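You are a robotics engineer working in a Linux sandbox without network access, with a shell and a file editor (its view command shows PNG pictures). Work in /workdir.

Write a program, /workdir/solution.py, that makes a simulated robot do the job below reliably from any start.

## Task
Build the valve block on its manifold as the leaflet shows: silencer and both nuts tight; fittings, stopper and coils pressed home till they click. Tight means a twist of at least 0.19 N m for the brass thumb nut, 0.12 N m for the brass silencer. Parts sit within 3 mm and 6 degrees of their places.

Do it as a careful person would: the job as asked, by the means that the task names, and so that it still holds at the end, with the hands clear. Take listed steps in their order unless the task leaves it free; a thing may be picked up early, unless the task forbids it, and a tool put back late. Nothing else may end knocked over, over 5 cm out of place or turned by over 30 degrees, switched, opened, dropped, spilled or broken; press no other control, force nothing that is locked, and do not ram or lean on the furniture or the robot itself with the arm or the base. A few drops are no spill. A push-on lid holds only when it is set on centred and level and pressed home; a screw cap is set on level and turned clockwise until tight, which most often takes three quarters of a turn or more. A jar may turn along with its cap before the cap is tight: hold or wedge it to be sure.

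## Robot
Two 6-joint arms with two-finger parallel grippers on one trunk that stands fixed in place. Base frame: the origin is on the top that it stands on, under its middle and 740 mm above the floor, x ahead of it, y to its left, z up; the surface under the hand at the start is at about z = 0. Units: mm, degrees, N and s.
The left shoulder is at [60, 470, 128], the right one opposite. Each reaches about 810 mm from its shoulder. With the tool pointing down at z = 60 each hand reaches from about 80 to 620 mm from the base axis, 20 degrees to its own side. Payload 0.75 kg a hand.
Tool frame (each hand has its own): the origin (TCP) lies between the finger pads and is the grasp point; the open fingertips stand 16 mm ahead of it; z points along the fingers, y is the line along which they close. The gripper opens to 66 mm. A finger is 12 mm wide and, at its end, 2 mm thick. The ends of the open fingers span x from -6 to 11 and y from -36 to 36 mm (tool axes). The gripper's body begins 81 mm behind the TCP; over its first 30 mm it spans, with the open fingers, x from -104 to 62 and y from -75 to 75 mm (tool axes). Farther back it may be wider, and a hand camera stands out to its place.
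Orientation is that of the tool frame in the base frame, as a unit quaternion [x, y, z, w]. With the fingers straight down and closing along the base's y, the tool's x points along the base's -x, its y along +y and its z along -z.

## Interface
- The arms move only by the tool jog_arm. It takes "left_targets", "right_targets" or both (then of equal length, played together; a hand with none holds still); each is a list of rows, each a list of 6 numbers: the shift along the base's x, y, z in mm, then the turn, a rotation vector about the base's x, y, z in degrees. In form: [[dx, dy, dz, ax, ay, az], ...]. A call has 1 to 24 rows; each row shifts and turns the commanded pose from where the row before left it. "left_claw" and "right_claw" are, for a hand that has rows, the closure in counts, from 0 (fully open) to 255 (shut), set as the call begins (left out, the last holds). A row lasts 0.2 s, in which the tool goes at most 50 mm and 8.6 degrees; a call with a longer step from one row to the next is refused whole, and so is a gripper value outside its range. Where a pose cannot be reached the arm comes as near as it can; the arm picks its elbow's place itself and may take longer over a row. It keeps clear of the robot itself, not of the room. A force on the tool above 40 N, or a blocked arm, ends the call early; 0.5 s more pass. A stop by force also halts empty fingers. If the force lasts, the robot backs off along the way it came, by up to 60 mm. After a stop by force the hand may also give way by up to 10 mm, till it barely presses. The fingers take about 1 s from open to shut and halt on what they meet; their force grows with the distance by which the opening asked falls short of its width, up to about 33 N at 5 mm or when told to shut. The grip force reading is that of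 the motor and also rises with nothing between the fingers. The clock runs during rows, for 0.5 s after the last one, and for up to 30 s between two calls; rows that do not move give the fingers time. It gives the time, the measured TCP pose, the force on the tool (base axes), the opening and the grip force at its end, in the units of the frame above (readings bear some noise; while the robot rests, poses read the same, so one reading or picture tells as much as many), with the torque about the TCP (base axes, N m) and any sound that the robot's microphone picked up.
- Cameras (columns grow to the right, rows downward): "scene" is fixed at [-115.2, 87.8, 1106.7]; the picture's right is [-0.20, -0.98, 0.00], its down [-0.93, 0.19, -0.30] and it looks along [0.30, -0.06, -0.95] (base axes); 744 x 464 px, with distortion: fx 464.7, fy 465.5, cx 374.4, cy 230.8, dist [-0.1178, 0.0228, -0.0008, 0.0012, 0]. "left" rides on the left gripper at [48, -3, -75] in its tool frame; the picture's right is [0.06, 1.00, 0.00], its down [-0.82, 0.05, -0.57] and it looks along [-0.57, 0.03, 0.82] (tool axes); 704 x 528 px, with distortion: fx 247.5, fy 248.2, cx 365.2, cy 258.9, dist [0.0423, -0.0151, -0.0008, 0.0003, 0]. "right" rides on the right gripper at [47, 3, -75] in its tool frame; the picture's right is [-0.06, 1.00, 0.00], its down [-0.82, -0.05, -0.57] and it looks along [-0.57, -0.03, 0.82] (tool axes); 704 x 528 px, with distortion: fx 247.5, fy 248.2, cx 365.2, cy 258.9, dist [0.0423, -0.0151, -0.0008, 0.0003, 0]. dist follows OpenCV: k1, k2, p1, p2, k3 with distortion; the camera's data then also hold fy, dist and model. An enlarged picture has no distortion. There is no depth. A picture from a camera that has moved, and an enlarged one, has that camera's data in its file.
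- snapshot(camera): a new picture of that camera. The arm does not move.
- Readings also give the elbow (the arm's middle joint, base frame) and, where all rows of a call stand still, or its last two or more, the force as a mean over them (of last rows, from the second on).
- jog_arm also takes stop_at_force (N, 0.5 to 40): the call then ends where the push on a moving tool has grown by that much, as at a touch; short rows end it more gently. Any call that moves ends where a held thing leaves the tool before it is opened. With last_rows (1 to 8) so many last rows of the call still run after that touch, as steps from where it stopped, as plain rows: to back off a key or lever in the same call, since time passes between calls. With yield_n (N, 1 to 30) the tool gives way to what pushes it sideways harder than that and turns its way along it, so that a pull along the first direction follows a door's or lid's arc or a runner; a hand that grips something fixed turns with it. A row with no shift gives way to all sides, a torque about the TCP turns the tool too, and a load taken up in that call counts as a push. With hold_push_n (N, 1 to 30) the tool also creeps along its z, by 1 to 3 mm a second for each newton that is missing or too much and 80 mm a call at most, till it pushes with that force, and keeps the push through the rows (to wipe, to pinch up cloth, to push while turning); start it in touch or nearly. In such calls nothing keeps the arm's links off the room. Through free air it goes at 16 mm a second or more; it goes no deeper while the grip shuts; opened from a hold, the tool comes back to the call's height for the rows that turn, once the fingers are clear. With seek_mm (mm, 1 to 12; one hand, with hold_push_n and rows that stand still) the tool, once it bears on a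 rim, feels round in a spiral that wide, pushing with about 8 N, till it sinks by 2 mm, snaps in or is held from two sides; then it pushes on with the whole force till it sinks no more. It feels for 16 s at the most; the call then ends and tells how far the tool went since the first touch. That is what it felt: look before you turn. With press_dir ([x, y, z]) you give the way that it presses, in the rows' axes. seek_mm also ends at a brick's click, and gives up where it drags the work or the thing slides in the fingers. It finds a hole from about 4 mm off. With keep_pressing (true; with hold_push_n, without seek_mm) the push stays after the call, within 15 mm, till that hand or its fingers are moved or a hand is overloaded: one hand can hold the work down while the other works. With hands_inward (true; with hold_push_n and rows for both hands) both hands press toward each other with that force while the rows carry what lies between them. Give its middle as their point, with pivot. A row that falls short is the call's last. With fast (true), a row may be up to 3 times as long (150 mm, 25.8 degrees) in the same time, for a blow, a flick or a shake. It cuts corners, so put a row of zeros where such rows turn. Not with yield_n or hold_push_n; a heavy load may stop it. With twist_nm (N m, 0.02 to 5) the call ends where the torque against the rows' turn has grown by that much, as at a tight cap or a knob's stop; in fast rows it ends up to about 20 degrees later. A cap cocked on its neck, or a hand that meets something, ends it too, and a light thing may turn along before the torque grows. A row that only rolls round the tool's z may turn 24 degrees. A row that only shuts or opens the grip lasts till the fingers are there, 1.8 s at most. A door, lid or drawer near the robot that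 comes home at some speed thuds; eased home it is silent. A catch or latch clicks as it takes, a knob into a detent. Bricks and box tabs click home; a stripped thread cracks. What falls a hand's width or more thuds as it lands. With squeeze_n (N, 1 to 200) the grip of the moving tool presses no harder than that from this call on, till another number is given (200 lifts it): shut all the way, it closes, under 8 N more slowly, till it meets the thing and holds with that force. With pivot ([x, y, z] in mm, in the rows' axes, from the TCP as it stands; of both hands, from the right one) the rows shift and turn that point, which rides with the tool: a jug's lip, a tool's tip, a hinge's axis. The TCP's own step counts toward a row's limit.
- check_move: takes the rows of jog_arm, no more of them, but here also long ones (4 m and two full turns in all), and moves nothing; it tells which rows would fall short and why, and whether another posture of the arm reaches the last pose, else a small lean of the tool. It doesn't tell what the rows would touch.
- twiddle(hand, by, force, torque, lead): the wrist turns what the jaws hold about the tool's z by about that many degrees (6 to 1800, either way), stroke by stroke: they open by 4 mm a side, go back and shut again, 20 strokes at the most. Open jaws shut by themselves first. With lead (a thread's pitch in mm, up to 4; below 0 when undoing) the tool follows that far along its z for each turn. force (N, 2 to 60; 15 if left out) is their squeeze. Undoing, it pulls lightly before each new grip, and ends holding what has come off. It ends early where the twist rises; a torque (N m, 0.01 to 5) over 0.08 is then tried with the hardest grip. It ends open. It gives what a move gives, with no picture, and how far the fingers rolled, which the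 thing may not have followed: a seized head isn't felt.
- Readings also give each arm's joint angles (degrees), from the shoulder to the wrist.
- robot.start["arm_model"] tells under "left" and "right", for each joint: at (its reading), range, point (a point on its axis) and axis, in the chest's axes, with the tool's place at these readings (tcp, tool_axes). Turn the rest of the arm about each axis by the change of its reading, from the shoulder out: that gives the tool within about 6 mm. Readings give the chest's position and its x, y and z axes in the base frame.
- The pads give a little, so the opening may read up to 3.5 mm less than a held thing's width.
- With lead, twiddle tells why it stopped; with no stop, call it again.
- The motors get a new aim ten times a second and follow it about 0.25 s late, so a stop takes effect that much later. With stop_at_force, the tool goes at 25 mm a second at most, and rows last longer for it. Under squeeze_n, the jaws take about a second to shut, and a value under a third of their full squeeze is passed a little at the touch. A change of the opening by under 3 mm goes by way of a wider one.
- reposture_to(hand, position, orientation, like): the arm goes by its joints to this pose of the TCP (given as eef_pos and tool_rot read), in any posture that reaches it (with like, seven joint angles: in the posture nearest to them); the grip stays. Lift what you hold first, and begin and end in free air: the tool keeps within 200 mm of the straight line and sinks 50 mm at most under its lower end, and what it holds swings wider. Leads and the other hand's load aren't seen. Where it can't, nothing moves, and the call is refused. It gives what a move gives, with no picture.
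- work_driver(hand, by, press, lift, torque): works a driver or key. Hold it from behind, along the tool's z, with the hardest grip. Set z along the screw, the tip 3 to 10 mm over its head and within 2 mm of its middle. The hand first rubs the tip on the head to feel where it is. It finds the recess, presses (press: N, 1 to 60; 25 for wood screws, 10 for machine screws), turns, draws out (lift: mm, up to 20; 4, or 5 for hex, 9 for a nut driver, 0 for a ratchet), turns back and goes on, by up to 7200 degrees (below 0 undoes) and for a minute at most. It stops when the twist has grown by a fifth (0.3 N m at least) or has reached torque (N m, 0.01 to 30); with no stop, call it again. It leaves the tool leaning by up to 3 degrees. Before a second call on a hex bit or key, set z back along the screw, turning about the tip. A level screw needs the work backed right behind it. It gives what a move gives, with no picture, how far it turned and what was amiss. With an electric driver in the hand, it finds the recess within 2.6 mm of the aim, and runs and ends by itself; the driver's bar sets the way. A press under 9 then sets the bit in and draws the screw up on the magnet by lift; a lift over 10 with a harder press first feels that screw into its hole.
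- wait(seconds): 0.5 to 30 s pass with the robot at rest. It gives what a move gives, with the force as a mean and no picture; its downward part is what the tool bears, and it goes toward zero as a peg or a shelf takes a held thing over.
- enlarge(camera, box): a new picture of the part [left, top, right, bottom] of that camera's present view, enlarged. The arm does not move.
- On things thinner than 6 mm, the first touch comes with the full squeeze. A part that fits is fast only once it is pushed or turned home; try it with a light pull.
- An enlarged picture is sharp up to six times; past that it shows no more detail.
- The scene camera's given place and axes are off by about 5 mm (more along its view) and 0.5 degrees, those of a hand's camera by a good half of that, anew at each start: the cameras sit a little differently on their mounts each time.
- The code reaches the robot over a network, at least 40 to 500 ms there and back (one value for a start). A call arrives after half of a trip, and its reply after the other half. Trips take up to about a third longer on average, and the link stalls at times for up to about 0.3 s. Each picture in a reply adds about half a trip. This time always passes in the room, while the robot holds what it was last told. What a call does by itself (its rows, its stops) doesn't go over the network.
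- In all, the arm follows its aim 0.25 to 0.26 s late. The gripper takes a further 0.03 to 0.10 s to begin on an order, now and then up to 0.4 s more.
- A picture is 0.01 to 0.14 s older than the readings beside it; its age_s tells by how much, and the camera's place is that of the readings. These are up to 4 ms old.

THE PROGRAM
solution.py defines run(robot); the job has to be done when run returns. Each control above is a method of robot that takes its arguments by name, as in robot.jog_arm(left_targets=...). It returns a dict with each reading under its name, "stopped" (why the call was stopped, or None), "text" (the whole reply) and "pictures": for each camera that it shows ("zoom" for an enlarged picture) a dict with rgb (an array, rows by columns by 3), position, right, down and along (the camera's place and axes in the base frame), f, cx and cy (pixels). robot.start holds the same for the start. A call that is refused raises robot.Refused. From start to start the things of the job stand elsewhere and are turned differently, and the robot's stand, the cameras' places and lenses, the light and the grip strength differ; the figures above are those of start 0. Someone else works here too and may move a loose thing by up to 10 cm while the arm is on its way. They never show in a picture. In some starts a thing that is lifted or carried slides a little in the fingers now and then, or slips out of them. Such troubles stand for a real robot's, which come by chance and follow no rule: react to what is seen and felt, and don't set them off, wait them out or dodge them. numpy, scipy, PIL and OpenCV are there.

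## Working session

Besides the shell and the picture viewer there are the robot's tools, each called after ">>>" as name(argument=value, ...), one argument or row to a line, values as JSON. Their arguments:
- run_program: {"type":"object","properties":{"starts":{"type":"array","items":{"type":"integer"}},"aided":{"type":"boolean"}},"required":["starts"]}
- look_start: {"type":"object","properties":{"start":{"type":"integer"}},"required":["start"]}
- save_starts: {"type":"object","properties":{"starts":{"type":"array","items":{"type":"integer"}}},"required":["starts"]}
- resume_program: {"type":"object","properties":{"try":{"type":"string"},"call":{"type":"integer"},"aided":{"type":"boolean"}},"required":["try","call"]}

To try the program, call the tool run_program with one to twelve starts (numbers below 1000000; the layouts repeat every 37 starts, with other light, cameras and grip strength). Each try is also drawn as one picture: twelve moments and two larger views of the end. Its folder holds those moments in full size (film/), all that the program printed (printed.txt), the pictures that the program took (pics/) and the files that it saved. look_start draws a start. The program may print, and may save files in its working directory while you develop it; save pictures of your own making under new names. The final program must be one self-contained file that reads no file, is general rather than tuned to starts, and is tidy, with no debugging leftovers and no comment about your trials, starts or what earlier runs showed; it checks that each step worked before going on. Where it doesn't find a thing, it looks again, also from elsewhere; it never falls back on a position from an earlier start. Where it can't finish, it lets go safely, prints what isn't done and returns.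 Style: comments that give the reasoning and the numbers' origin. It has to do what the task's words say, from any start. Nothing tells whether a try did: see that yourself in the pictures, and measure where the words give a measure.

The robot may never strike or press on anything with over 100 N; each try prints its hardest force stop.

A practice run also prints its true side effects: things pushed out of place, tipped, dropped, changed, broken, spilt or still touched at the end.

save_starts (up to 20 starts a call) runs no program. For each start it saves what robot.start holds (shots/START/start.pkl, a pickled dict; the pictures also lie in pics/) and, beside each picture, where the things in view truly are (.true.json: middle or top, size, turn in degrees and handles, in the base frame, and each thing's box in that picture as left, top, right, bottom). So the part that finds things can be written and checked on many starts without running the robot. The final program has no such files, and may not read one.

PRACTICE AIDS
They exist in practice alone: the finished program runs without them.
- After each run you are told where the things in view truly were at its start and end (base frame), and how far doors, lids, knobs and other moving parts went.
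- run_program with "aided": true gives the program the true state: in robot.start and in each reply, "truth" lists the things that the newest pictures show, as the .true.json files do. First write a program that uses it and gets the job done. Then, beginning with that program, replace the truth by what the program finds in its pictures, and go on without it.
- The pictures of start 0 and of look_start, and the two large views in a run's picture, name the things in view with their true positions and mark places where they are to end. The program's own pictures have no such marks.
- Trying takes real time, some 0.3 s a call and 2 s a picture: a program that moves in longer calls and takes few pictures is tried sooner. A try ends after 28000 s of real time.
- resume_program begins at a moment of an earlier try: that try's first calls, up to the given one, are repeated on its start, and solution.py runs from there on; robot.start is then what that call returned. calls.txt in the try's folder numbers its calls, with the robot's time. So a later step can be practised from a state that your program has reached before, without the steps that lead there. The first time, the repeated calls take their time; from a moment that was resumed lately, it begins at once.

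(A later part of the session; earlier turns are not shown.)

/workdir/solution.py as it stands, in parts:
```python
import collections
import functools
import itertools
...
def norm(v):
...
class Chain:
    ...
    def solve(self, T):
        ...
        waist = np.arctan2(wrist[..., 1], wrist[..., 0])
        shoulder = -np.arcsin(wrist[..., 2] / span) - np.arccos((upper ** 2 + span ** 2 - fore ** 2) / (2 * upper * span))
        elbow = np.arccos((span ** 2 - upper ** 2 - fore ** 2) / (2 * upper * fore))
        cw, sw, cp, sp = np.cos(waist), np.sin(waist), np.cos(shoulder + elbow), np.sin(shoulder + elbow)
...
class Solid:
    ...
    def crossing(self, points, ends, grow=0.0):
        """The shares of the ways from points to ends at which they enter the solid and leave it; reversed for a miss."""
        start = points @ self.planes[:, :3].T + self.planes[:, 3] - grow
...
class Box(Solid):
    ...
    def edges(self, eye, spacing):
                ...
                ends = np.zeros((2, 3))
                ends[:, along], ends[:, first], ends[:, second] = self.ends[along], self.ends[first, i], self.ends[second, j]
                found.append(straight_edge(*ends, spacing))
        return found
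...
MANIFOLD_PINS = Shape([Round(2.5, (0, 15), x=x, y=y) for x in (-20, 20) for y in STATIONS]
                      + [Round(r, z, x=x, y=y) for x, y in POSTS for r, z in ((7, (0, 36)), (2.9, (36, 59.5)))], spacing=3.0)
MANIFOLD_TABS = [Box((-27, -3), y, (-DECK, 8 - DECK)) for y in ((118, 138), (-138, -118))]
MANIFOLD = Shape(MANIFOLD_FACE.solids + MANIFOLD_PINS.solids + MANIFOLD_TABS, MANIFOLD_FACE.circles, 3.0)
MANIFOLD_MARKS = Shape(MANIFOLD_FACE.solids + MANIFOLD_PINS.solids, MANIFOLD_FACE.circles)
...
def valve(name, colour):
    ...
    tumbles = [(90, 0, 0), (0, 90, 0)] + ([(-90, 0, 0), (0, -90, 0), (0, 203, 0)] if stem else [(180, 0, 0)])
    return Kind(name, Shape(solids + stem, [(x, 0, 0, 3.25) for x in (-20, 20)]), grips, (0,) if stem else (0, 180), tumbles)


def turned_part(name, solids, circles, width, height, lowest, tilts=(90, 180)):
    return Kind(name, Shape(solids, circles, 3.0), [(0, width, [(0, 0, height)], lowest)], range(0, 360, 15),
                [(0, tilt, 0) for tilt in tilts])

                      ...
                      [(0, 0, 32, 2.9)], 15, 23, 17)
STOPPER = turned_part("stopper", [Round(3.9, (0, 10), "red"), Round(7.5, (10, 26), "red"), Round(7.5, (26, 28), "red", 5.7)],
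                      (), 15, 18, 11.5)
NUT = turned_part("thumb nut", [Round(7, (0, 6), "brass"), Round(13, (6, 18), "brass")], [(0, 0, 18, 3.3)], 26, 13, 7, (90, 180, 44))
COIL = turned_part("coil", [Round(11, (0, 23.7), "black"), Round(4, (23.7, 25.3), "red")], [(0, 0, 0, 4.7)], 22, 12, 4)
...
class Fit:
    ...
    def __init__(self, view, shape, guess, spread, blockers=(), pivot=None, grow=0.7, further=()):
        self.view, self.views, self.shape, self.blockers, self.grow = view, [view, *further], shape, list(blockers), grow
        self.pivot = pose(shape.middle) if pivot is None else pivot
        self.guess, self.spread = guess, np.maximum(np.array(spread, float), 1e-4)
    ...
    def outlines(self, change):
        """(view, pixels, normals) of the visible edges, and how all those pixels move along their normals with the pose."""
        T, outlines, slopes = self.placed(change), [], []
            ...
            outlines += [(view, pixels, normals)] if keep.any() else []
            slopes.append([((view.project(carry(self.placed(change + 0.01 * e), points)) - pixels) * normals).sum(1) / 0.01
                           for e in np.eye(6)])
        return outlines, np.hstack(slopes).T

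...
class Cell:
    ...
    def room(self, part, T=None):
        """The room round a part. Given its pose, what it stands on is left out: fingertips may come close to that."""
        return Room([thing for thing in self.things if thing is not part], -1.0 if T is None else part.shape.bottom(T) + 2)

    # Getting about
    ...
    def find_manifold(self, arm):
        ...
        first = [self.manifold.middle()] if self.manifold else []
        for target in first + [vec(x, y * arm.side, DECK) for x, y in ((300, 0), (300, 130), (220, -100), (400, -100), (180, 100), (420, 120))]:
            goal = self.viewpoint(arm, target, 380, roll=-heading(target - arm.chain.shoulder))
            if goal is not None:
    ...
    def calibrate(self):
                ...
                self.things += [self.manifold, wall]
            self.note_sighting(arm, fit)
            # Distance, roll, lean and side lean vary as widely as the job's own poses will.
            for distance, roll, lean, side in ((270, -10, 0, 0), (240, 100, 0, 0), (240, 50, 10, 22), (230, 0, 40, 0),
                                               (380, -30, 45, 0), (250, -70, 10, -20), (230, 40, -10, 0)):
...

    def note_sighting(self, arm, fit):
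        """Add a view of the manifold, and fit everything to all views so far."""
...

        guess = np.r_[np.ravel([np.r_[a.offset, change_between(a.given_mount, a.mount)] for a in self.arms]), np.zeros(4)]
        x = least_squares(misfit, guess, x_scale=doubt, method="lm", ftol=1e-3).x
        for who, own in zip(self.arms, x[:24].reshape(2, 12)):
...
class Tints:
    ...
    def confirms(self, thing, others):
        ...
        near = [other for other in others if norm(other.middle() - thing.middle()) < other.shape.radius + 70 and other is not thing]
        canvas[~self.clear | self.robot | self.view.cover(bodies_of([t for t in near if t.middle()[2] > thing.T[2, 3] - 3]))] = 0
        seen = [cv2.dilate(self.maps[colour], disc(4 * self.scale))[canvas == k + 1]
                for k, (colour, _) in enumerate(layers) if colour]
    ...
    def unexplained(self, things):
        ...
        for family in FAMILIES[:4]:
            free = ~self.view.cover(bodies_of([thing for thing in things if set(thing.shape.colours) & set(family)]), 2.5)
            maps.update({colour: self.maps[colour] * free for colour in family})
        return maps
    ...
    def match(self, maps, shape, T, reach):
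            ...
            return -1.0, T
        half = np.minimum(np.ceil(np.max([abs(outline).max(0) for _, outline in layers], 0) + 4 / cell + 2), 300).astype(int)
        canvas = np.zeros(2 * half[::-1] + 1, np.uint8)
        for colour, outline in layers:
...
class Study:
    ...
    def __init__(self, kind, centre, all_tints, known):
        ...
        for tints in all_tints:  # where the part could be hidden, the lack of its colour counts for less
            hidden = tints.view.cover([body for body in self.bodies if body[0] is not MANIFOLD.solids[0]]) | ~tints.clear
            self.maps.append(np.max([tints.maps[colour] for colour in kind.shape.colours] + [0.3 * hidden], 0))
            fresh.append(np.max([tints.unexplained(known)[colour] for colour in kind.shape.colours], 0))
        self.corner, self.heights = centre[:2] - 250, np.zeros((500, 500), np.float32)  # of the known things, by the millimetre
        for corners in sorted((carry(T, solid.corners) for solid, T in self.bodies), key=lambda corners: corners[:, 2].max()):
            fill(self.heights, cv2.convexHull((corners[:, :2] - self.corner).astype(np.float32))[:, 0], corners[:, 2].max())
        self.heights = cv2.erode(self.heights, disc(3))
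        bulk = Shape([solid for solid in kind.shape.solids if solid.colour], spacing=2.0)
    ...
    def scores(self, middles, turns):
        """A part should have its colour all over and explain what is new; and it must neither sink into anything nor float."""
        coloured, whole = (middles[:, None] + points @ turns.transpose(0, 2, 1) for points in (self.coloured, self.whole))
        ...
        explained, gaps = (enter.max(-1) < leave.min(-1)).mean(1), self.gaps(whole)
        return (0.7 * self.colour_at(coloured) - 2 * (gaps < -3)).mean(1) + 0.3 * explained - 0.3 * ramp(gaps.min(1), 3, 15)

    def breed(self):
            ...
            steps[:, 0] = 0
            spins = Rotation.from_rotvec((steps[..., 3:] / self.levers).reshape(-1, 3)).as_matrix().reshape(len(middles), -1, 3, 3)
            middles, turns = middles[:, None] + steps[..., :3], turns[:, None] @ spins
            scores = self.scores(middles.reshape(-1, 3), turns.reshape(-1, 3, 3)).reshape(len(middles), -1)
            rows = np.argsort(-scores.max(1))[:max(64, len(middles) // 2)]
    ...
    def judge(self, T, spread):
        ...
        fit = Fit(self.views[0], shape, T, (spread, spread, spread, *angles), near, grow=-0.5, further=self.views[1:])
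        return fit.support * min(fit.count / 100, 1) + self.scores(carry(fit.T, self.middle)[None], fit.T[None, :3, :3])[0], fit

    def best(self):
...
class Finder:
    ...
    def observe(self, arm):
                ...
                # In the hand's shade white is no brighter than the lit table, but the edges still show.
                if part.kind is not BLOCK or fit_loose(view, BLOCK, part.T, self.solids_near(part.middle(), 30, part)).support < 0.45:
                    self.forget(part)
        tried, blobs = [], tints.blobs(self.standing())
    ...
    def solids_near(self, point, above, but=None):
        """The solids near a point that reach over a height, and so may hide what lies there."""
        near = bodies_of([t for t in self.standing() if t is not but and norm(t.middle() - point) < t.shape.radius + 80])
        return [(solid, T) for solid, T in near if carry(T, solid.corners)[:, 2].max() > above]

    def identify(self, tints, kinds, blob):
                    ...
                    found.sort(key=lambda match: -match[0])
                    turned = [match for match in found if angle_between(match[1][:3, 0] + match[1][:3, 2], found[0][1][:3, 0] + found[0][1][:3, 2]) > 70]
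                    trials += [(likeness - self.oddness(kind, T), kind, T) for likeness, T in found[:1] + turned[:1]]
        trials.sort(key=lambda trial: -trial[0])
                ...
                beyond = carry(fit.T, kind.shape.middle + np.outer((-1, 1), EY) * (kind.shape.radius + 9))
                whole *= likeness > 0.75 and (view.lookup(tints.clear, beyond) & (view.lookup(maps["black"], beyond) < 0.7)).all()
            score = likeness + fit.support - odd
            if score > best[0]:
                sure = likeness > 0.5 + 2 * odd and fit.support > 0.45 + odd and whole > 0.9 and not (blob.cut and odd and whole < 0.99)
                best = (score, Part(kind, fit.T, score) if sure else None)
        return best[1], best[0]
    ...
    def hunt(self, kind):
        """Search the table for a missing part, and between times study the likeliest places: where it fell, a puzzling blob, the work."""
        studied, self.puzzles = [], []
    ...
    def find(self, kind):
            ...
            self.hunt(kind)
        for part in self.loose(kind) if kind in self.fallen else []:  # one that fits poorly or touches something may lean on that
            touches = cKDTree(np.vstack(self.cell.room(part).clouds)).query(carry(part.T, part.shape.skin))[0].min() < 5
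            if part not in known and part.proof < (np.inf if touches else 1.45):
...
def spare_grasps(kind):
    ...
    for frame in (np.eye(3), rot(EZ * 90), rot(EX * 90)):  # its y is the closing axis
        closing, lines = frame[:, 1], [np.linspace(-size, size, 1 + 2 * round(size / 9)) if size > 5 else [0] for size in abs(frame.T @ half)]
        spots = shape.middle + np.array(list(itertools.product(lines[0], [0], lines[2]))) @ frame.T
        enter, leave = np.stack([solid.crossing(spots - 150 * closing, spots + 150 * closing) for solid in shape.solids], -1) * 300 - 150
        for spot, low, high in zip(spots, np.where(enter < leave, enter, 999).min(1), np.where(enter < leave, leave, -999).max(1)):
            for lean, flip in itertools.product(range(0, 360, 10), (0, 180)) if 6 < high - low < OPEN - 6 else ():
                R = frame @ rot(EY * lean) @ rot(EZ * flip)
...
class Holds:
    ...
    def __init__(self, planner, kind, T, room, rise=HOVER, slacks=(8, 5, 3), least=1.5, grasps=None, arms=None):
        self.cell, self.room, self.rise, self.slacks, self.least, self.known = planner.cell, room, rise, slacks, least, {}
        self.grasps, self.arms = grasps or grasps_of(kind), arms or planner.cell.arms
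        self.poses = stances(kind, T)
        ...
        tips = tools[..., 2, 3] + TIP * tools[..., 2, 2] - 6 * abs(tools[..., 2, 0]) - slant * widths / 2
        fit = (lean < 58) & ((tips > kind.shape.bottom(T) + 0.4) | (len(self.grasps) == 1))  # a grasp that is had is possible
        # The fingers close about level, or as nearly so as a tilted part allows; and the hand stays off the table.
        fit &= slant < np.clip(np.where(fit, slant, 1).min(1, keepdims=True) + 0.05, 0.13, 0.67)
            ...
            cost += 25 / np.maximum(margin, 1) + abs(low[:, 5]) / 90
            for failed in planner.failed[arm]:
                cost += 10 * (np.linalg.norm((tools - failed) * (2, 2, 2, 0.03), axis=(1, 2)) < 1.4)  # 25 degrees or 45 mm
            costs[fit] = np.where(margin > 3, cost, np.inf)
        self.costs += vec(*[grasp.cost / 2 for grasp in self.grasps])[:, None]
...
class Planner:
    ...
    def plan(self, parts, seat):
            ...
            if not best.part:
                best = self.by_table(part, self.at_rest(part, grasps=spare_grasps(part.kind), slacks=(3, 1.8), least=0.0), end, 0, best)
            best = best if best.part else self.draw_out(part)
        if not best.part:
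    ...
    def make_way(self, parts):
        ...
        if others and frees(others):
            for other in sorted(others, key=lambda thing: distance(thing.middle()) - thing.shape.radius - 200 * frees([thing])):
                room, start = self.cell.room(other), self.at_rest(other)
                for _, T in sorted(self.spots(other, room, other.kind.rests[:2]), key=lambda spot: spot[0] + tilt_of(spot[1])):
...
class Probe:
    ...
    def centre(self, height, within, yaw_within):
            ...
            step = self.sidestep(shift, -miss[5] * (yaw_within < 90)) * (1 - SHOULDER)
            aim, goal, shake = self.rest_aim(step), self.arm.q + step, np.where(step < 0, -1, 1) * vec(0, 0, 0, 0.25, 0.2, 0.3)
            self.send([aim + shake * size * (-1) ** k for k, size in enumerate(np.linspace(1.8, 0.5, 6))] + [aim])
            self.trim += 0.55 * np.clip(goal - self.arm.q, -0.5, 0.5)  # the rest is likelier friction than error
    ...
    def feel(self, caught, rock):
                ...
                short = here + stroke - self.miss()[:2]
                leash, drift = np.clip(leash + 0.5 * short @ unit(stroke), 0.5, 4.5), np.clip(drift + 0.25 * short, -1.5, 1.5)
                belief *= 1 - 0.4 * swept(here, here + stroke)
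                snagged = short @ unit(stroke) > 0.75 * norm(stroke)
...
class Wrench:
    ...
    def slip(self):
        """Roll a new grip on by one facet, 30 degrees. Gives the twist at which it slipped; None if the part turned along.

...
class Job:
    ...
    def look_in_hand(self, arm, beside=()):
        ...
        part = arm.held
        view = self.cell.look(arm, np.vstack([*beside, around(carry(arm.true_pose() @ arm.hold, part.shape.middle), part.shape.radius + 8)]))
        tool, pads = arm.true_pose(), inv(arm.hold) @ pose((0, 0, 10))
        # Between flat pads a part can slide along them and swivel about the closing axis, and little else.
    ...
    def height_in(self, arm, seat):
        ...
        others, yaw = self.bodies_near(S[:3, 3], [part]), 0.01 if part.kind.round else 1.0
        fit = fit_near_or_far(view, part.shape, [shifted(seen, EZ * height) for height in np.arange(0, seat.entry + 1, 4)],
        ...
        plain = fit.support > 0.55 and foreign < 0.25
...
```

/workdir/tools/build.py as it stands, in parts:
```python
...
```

```bash
cd /workdir; cat > /tmp/e.py <<'E'
import sys
sys.path.insert(0,'/workdir/tools'); from sub import sub
sub('a_geometry','import collections\n','''"""Builds the valve block on its manifold.

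1. Each hand's camera looks at the manifold from several sides. That gives the manifold's place and
   the errors of the joints' readings and of the cameras' mounts (Cell.calibrate).
2. The hands' cameras search the table, and know the parts by their colours and edges (Finder).
3. For each seat, in the leaflet's order, a hand and a grasp are chosen that suit both the part and
   the seat. Where none does, the part is first set down at a better spot (Planner).
4. The part is measured again in the fingers, felt into its seat (Probe), and pressed till it clicks
   or screwed down till the fingers slip (Wrench). A last look must show it at its full depth.

A step that fails raises Trouble. The hand then puts down what it holds, and the seat is begun anew
from what the cameras show; so a part that was moved, has slid or has fallen is found and taken again.
"""

import collections
''')
sub('b_arm','''        shoulder = -np.arcsin(wrist[..., 2] / span) - np.arccos((upper ** 2 + span ** 2 - fore ** 2) / (2 * upper * span))
''','''        rise = np.arcsin(wrist[..., 2] / span)
        shoulder = -rise - np.arccos((upper ** 2 + span ** 2 - fore ** 2) / (2 * upper * span))
''')
sub('c_shapes','"""The shares of the ways from points to ends at which they enter the solid and leave it; reversed for a miss."""','"""The shares of the ways from points to ends at which they enter and leave it; reversed for a miss."""')
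sub('c_shapes','''                ends[:, along], ends[:, first], ends[:, second] = self.ends[along], self.ends[first, i], self.ends[second, j]
''','''                ends[:, along] = self.ends[along]
                ends[:, first], ends[:, second] = self.ends[first, i], self.ends[second, j]
''')
sub('c_shapes','''                      + [Round(r, z, x=x, y=y) for x, y in POSTS for r, z in ((7, (0, 36)), (2.9, (36, 59.5)))], spacing=3.0)
''','''                      + [Round(r, z, x=x, y=y) for x, y in POSTS for r, z in ((7, (0, 36)), (2.9, (36, 59.5)))],
                      spacing=3.0)
''')
sub('c_shapes','''    return Kind(name, Shape(solids + stem, [(x, 0, 0, 3.25) for x in (-20, 20)]), grips, (0,) if stem else (0, 180), tumbles)
''','''    shape = Shape(solids + stem, [(x, 0, 0, 3.25) for x in (-20, 20)])
    return Kind(name, shape, grips, (0,) if stem else (0, 180), tumbles)
''')
sub('c_shapes','''STOPPER = turned_part("stopper", [Round(3.9, (0, 10), "red"), Round(7.5, (10, 26), "red"), Round(7.5, (26, 28), "red", 5.7)],
                      (), 15, 18, 11.5)
''','''STOPPER = turned_part("stopper", [Round(3.9, (0, 10), "red"), Round(7.5, (10, 26), "red"),
                                  Round(7.5, (26, 28), "red", 5.7)], (), 15, 18, 11.5)
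''')
sub('c_shapes','''def turned_part(name, solids, circles, width, height, lowest, tilts=(90, 180)):
''','''def turned_part(name, solids, circles, width, height, lowest, tilts=(90, 180)):
    """A round kind. It is gripped at one height, where it has this width, and comes to rest at these tilts."""
''')
sub('d_vision','''        self.view, self.views, self.shape, self.blockers, self.grow = view, [view, *further], shape, list(blockers), grow
''','''        self.view, self.views = view, [view, *further]
        self.shape, self.blockers, self.grow = shape, list(blockers), grow
''')
sub('d_vision','"""(view, pixels, normals) of the visible edges, and how all those pixels move along their normals with the pose."""','"""(view, pixels, normals) of the visible edges, and how the pose moves those pixels along their normals."""')
sub('d_vision','''            slopes.append([((view.project(carry(self.placed(change + 0.01 * e), points)) - pixels) * normals).sum(1) / 0.01
                           for e in np.eye(6)])
''','''            nudged = [view.project(carry(self.placed(change + 0.01 * e), points)) for e in np.eye(6)]
            slopes.append([((moved - pixels) * normals).sum(1) / 0.01 for moved in nudged])
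''')
sub('e_cell','''        return Room([thing for thing in self.things if thing is not part], -1.0 if T is None else part.shape.bottom(T) + 2)
''','''        above = -1.0 if T is None else part.shape.bottom(T) + 2
        return Room([thing for thing in self.things if thing is not part], above)
''')
sub('e_cell','''        for target in first + [vec(x, y * arm.side, DECK) for x, y in ((300, 0), (300, 130), (220, -100), (400, -100), (180, 100), (420, 120))]:
''','''        places = ((300, 0), (300, 130), (220, -100), (400, -100), (180, 100), (420, 120))  # over the table's middle
        for target in first + [vec(x, y * arm.side, DECK) for x, y in places]:
''')
sub('e_cell','''        guess = np.r_[np.ravel([np.r_[a.offset, change_between(a.given_mount, a.mount)] for a in self.arms]), np.zeros(4)]
''','''        known = [np.r_[a.offset, change_between(a.given_mount, a.mount)] for a in self.arms]
        guess = np.r_[np.ravel(known), np.zeros(4)]
''')
for a in ('self.note_sighting(arm, fit)\n            # Dist','self.note_sighting(arm, fit)\n\n','def note_sighting('):
    sub('e_cell',a,a.replace('note_sighting','add_sighting'))
sub('f_find','''        canvas[~self.clear | self.robot | self.view.cover(bodies_of([t for t in near if t.middle()[2] > thing.T[2, 3] - 3]))] = 0
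''','''        higher = bodies_of([other for other in near if other.middle()[2] > thing.T[2, 3] - 3])
        canvas[~self.clear | self.robot | self.view.cover(higher)] = 0
''')
sub('f_find','''            free = ~self.view.cover(bodies_of([thing for thing in things if set(thing.shape.colours) & set(family)]), 2.5)
''','''            alike = [thing for thing in things if set(thing.shape.colours) & set(family)]
            free = ~self.view.cover(bodies_of(alike), 2.5)
''')
sub('f_find','''        half = np.minimum(np.ceil(np.max([abs(outline).max(0) for _, outline in layers], 0) + 4 / cell + 2), 300).astype(int)
''','''        extent = np.max([abs(outline).max(0) for _, outline in layers], 0)
        half = np.minimum(np.ceil(extent + 4 / cell + 2), 300).astype(int)
''')
sub('f_find','''            hidden = tints.view.cover([body for body in self.bodies if body[0] is not MANIFOLD.solids[0]]) | ~tints.clear
''','''            hidden = tints.view.cover([body for body in self.bodies if body[0] is not MANIFOLD.solids[0]])
            hidden |= ~tints.clear
''')
sub('f_find','''        self.corner, self.heights = centre[:2] - 250, np.zeros((500, 500), np.float32)  # of the known things, by the millimetre
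        for corners in sorted((carry(T, solid.corners) for solid, T in self.bodies), key=lambda corners: corners[:, 2].max()):
            fill(self.heights, cv2.convexHull((corners[:, :2] - self.corner).astype(np.float32))[:, 0], corners[:, 2].max())
''','''        # A map of the known things' heights, by the millimetre.
        self.corner, self.heights = centre[:2] - 250, np.zeros((500, 500), np.float32)
        for corners in sorted((carry(T, solid.corners) for solid, T in self.bodies), key=lambda c: c[:, 2].max()):
            outline = cv2.convexHull((corners[:, :2] - self.corner).astype(np.float32))[:, 0]
            fill(self.heights, outline, corners[:, 2].max())
''')
sub('f_find','"""A part should have its colour all over and explain what is new; and it must neither sink into anything nor float."""','"""A part should have its colour all over and explain what is new, and must neither sink in nor float."""')
sub('f_find','''        return (0.7 * self.colour_at(coloured) - 2 * (gaps < -3)).mean(1) + 0.3 * explained - 0.3 * ramp(gaps.min(1), 3, 15)
''','''        sunk, afloat = (gaps < -3).mean(1), ramp(gaps.min(1), 3, 15)
        return 0.7 * self.colour_at(coloured).mean(1) + 0.3 * explained - 2 * sunk - 0.3 * afloat
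''')
sub('f_find','''            spins = Rotation.from_rotvec((steps[..., 3:] / self.levers).reshape(-1, 3)).as_matrix().reshape(len(middles), -1, 3, 3)
            middles, turns = middles[:, None] + steps[..., :3], turns[:, None] @ spins
''','''            spins = Rotation.from_rotvec((steps[..., 3:] / self.levers).reshape(-1, 3)).as_matrix()
            middles, turns = middles[:, None] + steps[..., :3], turns[:, None] @ spins.reshape(len(middles), -1, 3, 3)
''')
sub('f_find','''        return fit.support * min(fit.count / 100, 1) + self.scores(carry(fit.T, self.middle)[None], fit.T[None, :3, :3])[0], fit
''','''        colour = self.scores(carry(fit.T, self.middle)[None], fit.T[None, :3, :3])[0]
        return fit.support * min(fit.count / 100, 1) + colour, fit
''')
sub('f_find','''                if part.kind is not BLOCK or fit_loose(view, BLOCK, part.T, self.solids_near(part.middle(), 30, part)).support < 0.45:
''','''                blockers = self.solids_near(part.middle(), 30, part)
                if part.kind is not BLOCK or fit_loose(view, BLOCK, part.T, blockers).support < 0.45:
''')
sub('f_find','''        near = bodies_of([t for t in self.standing() if t is not but and norm(t.middle() - point) < t.shape.radius + 80])
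        return [(solid, T) for solid, T in near if''','''        near = [t for t in self.standing() if t is not but and norm(t.middle() - point) < t.shape.radius + 80]
        return [(solid, T) for solid, T in bodies_of(near) if''')
sub('f_find','''                    turned = [match for match in found if angle_between(match[1][:3, 0] + match[1][:3, 2], found[0][1][:3, 0] + found[0][1][:3, 2]) > 70]
''','''                    ways = [T[:3, 0] + T[:3, 2] for _, T in found]  # the best that lies another way gets a try too
                    turned = [match for match, way in zip(found, ways) if angle_between(way, ways[0]) > 70]
''')
sub('f_find','''                whole *= likeness > 0.75 and (view.lookup(tints.clear, beyond) & (view.lookup(maps["black"], beyond) < 0.7)).all()
''','''                ends = view.lookup(tints.clear, beyond) & (view.lookup(maps["black"], beyond) < 0.7)
                whole *= likeness > 0.75 and ends.all()
''')
sub('f_find','''                sure = likeness > 0.5 + 2 * odd and fit.support > 0.45 + odd and whole > 0.9 and not (blob.cut and odd and whole < 0.99)
''','''                in_view = whole >= 0.99 if blob.cut and odd else whole > 0.9
                sure = likeness > 0.5 + 2 * odd and fit.support > 0.45 + odd and in_view
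''')
sub('f_find','"""Search the table for a missing part, and between times study the likeliest places: where it fell, a puzzling blob, the work."""','''"""Search the table for a missing part.

        Between times, study the likeliest places: where it fell, a puzzling blob, the work.
        """''')
sub('f_find','''        for part in self.loose(kind) if kind in self.fallen else []:  # one that fits poorly or touches something may lean on that
''','''        # A fallen part that fits poorly or touches something may lean on that.
        for part in self.loose(kind) if kind in self.fallen else []:
''')
sub('g_plan','''        closing, lines = frame[:, 1], [np.linspace(-size, size, 1 + 2 * round(size / 9)) if size > 5 else [0] for size in abs(frame.T @ half)]
''','''        closing = frame[:, 1]
        lines = [np.linspace(-size, size, 1 + 2 * round(size / 9)) if size > 5 else [0] for size in abs(frame.T @ half)]
''')
sub('g_plan','''        for spot, low, high in zip(spots, np.where(enter < leave, enter, 999).min(1), np.where(enter < leave, leave, -999).max(1)):
''','''        lows, highs = np.where(enter < leave, enter, 999).min(1), np.where(enter < leave, leave, -999).max(1)
        for spot, low, high in zip(spots, lows, highs):
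''')
sub('g_plan','''        self.cell, self.room, self.rise, self.slacks, self.least, self.known = planner.cell, room, rise, slacks, least, {}
''','''        self.cell, self.room, self.known = planner.cell, room, {}
        self.rise, self.slacks, self.least = rise, slacks, least
''')
sub('g_plan','''        fit = (lean < 58) & ((tips > kind.shape.bottom(T) + 0.4) | (len(self.grasps) == 1))  # a grasp that is had is possible
''','''        in_hand = len(self.grasps) == 1  # a grasp that is had is possible
        fit = (lean < 58) & ((tips > kind.shape.bottom(T) + 0.4) | in_hand)
''')
sub('g_plan','''            for failed in planner.failed[arm]:
                cost += 10 * (np.linalg.norm((tools - failed) * (2, 2, 2, 0.03), axis=(1, 2)) < 1.4)  # 25 degrees or 45 mm
''','''            for failed in planner.failed[arm]:  # within 25 degrees or 45 mm of a pose that came to nothing
                cost += 10 * (np.linalg.norm((tools - failed) * (2, 2, 2, 0.03), axis=(1, 2)) < 1.4)
''')
sub('g_plan','''                best = self.by_table(part, self.at_rest(part, grasps=spare_grasps(part.kind), slacks=(3, 1.8), least=0.0), end, 0, best)
''','''                start = self.at_rest(part, grasps=spare_grasps(part.kind), slacks=(3, 1.8), least=0.0)
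                best = self.by_table(part, start, end, 0, best)
''')
sub('g_plan','''            for other in sorted(others, key=lambda thing: distance(thing.middle()) - thing.shape.radius - 200 * frees([thing])):
''','''            for other in sorted(others, key=lambda t: distance(t.middle()) - t.shape.radius - 200 * frees([t])):
''')
sub('h_feel','''            aim, goal, shake = self.rest_aim(step), self.arm.q + step, np.where(step < 0, -1, 1) * vec(0, 0, 0, 0.25, 0.2, 0.3)
''','''            aim, goal = self.rest_aim(step), self.arm.q + step
            shake = np.where(step < 0, -1, 1) * vec(0, 0, 0, 0.25, 0.2, 0.3)
''')
sub('h_feel','''                leash, drift = np.clip(leash + 0.5 * short @ unit(stroke), 0.5, 4.5), np.clip(drift + 0.25 * short, -1.5, 1.5)
''','''                leash = np.clip(leash + 0.5 * short @ unit(stroke), 0.5, 4.5)
                drift = np.clip(drift + 0.25 * short, -1.5, 1.5)
''')
sub('h_feel','''"""Roll a new grip on by one facet, 30 degrees. Gives the twist at which it slipped; None if the part turned along.''','''"""Roll a new grip on by one facet, 30 degrees. Gives the twist at which it slipped, or None.''')
sub('i_job','''        view = self.cell.look(arm, np.vstack([*beside, around(carry(arm.true_pose() @ arm.hold, part.shape.middle), part.shape.radius + 8)]))
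''','''        middle = carry(arm.true_pose() @ arm.hold, part.shape.middle)
        view = self.cell.look(arm, np.vstack([*beside, around(middle, part.shape.radius + 8)]))
''')
sub('i_job','''        fit = fit_near_or_far(view, part.shape, [shifted(seen, EZ * height) for height in np.arange(0, seat.entry + 1, 4)],
                              (0.8, 0.8, 2, 1.5, 1.5, yaw), (4, 4, 6, 7, 7, 5 * yaw), blockers=others, pivot=np.eye(4), grow=-0.5)
''','''        guesses = [shifted(seen, EZ * height) for height in np.arange(0, seat.entry + 1, 4)]
        fit = fit_near_or_far(view, part.shape, guesses, (0.8, 0.8, 2, 1.5, 1.5, yaw), (4, 4, 6, 7, 7, 5 * yaw),
                              blockers=others, pivot=np.eye(4), grow=-0.5)
''')
E
python3 /tmp/e.py; grep -rn "note_sighting" dev/*.py tools/*.py | grep -v "^dev/lib" | head -5
python3 - <<'E'
s=open('/workdir/tools/build.py').read()
s=s.replace("compile(out,'s','exec');","sys.path.insert(0,'/workdir/tools');import wrap;out=wrap.wrap(out);compile(out,'s','exec');")
open('/workdir/tools/build.py','w').write(s)
E
python3 tools/build.py final; python3 tools/unused.py; wc -l solution.py; awk 'length>120' solution.py; python3 tools/build.py dev/full.py; cp -r src bak/src_039
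```

```text
arg edges eye
arg edges spacing
2832 solution.py
```

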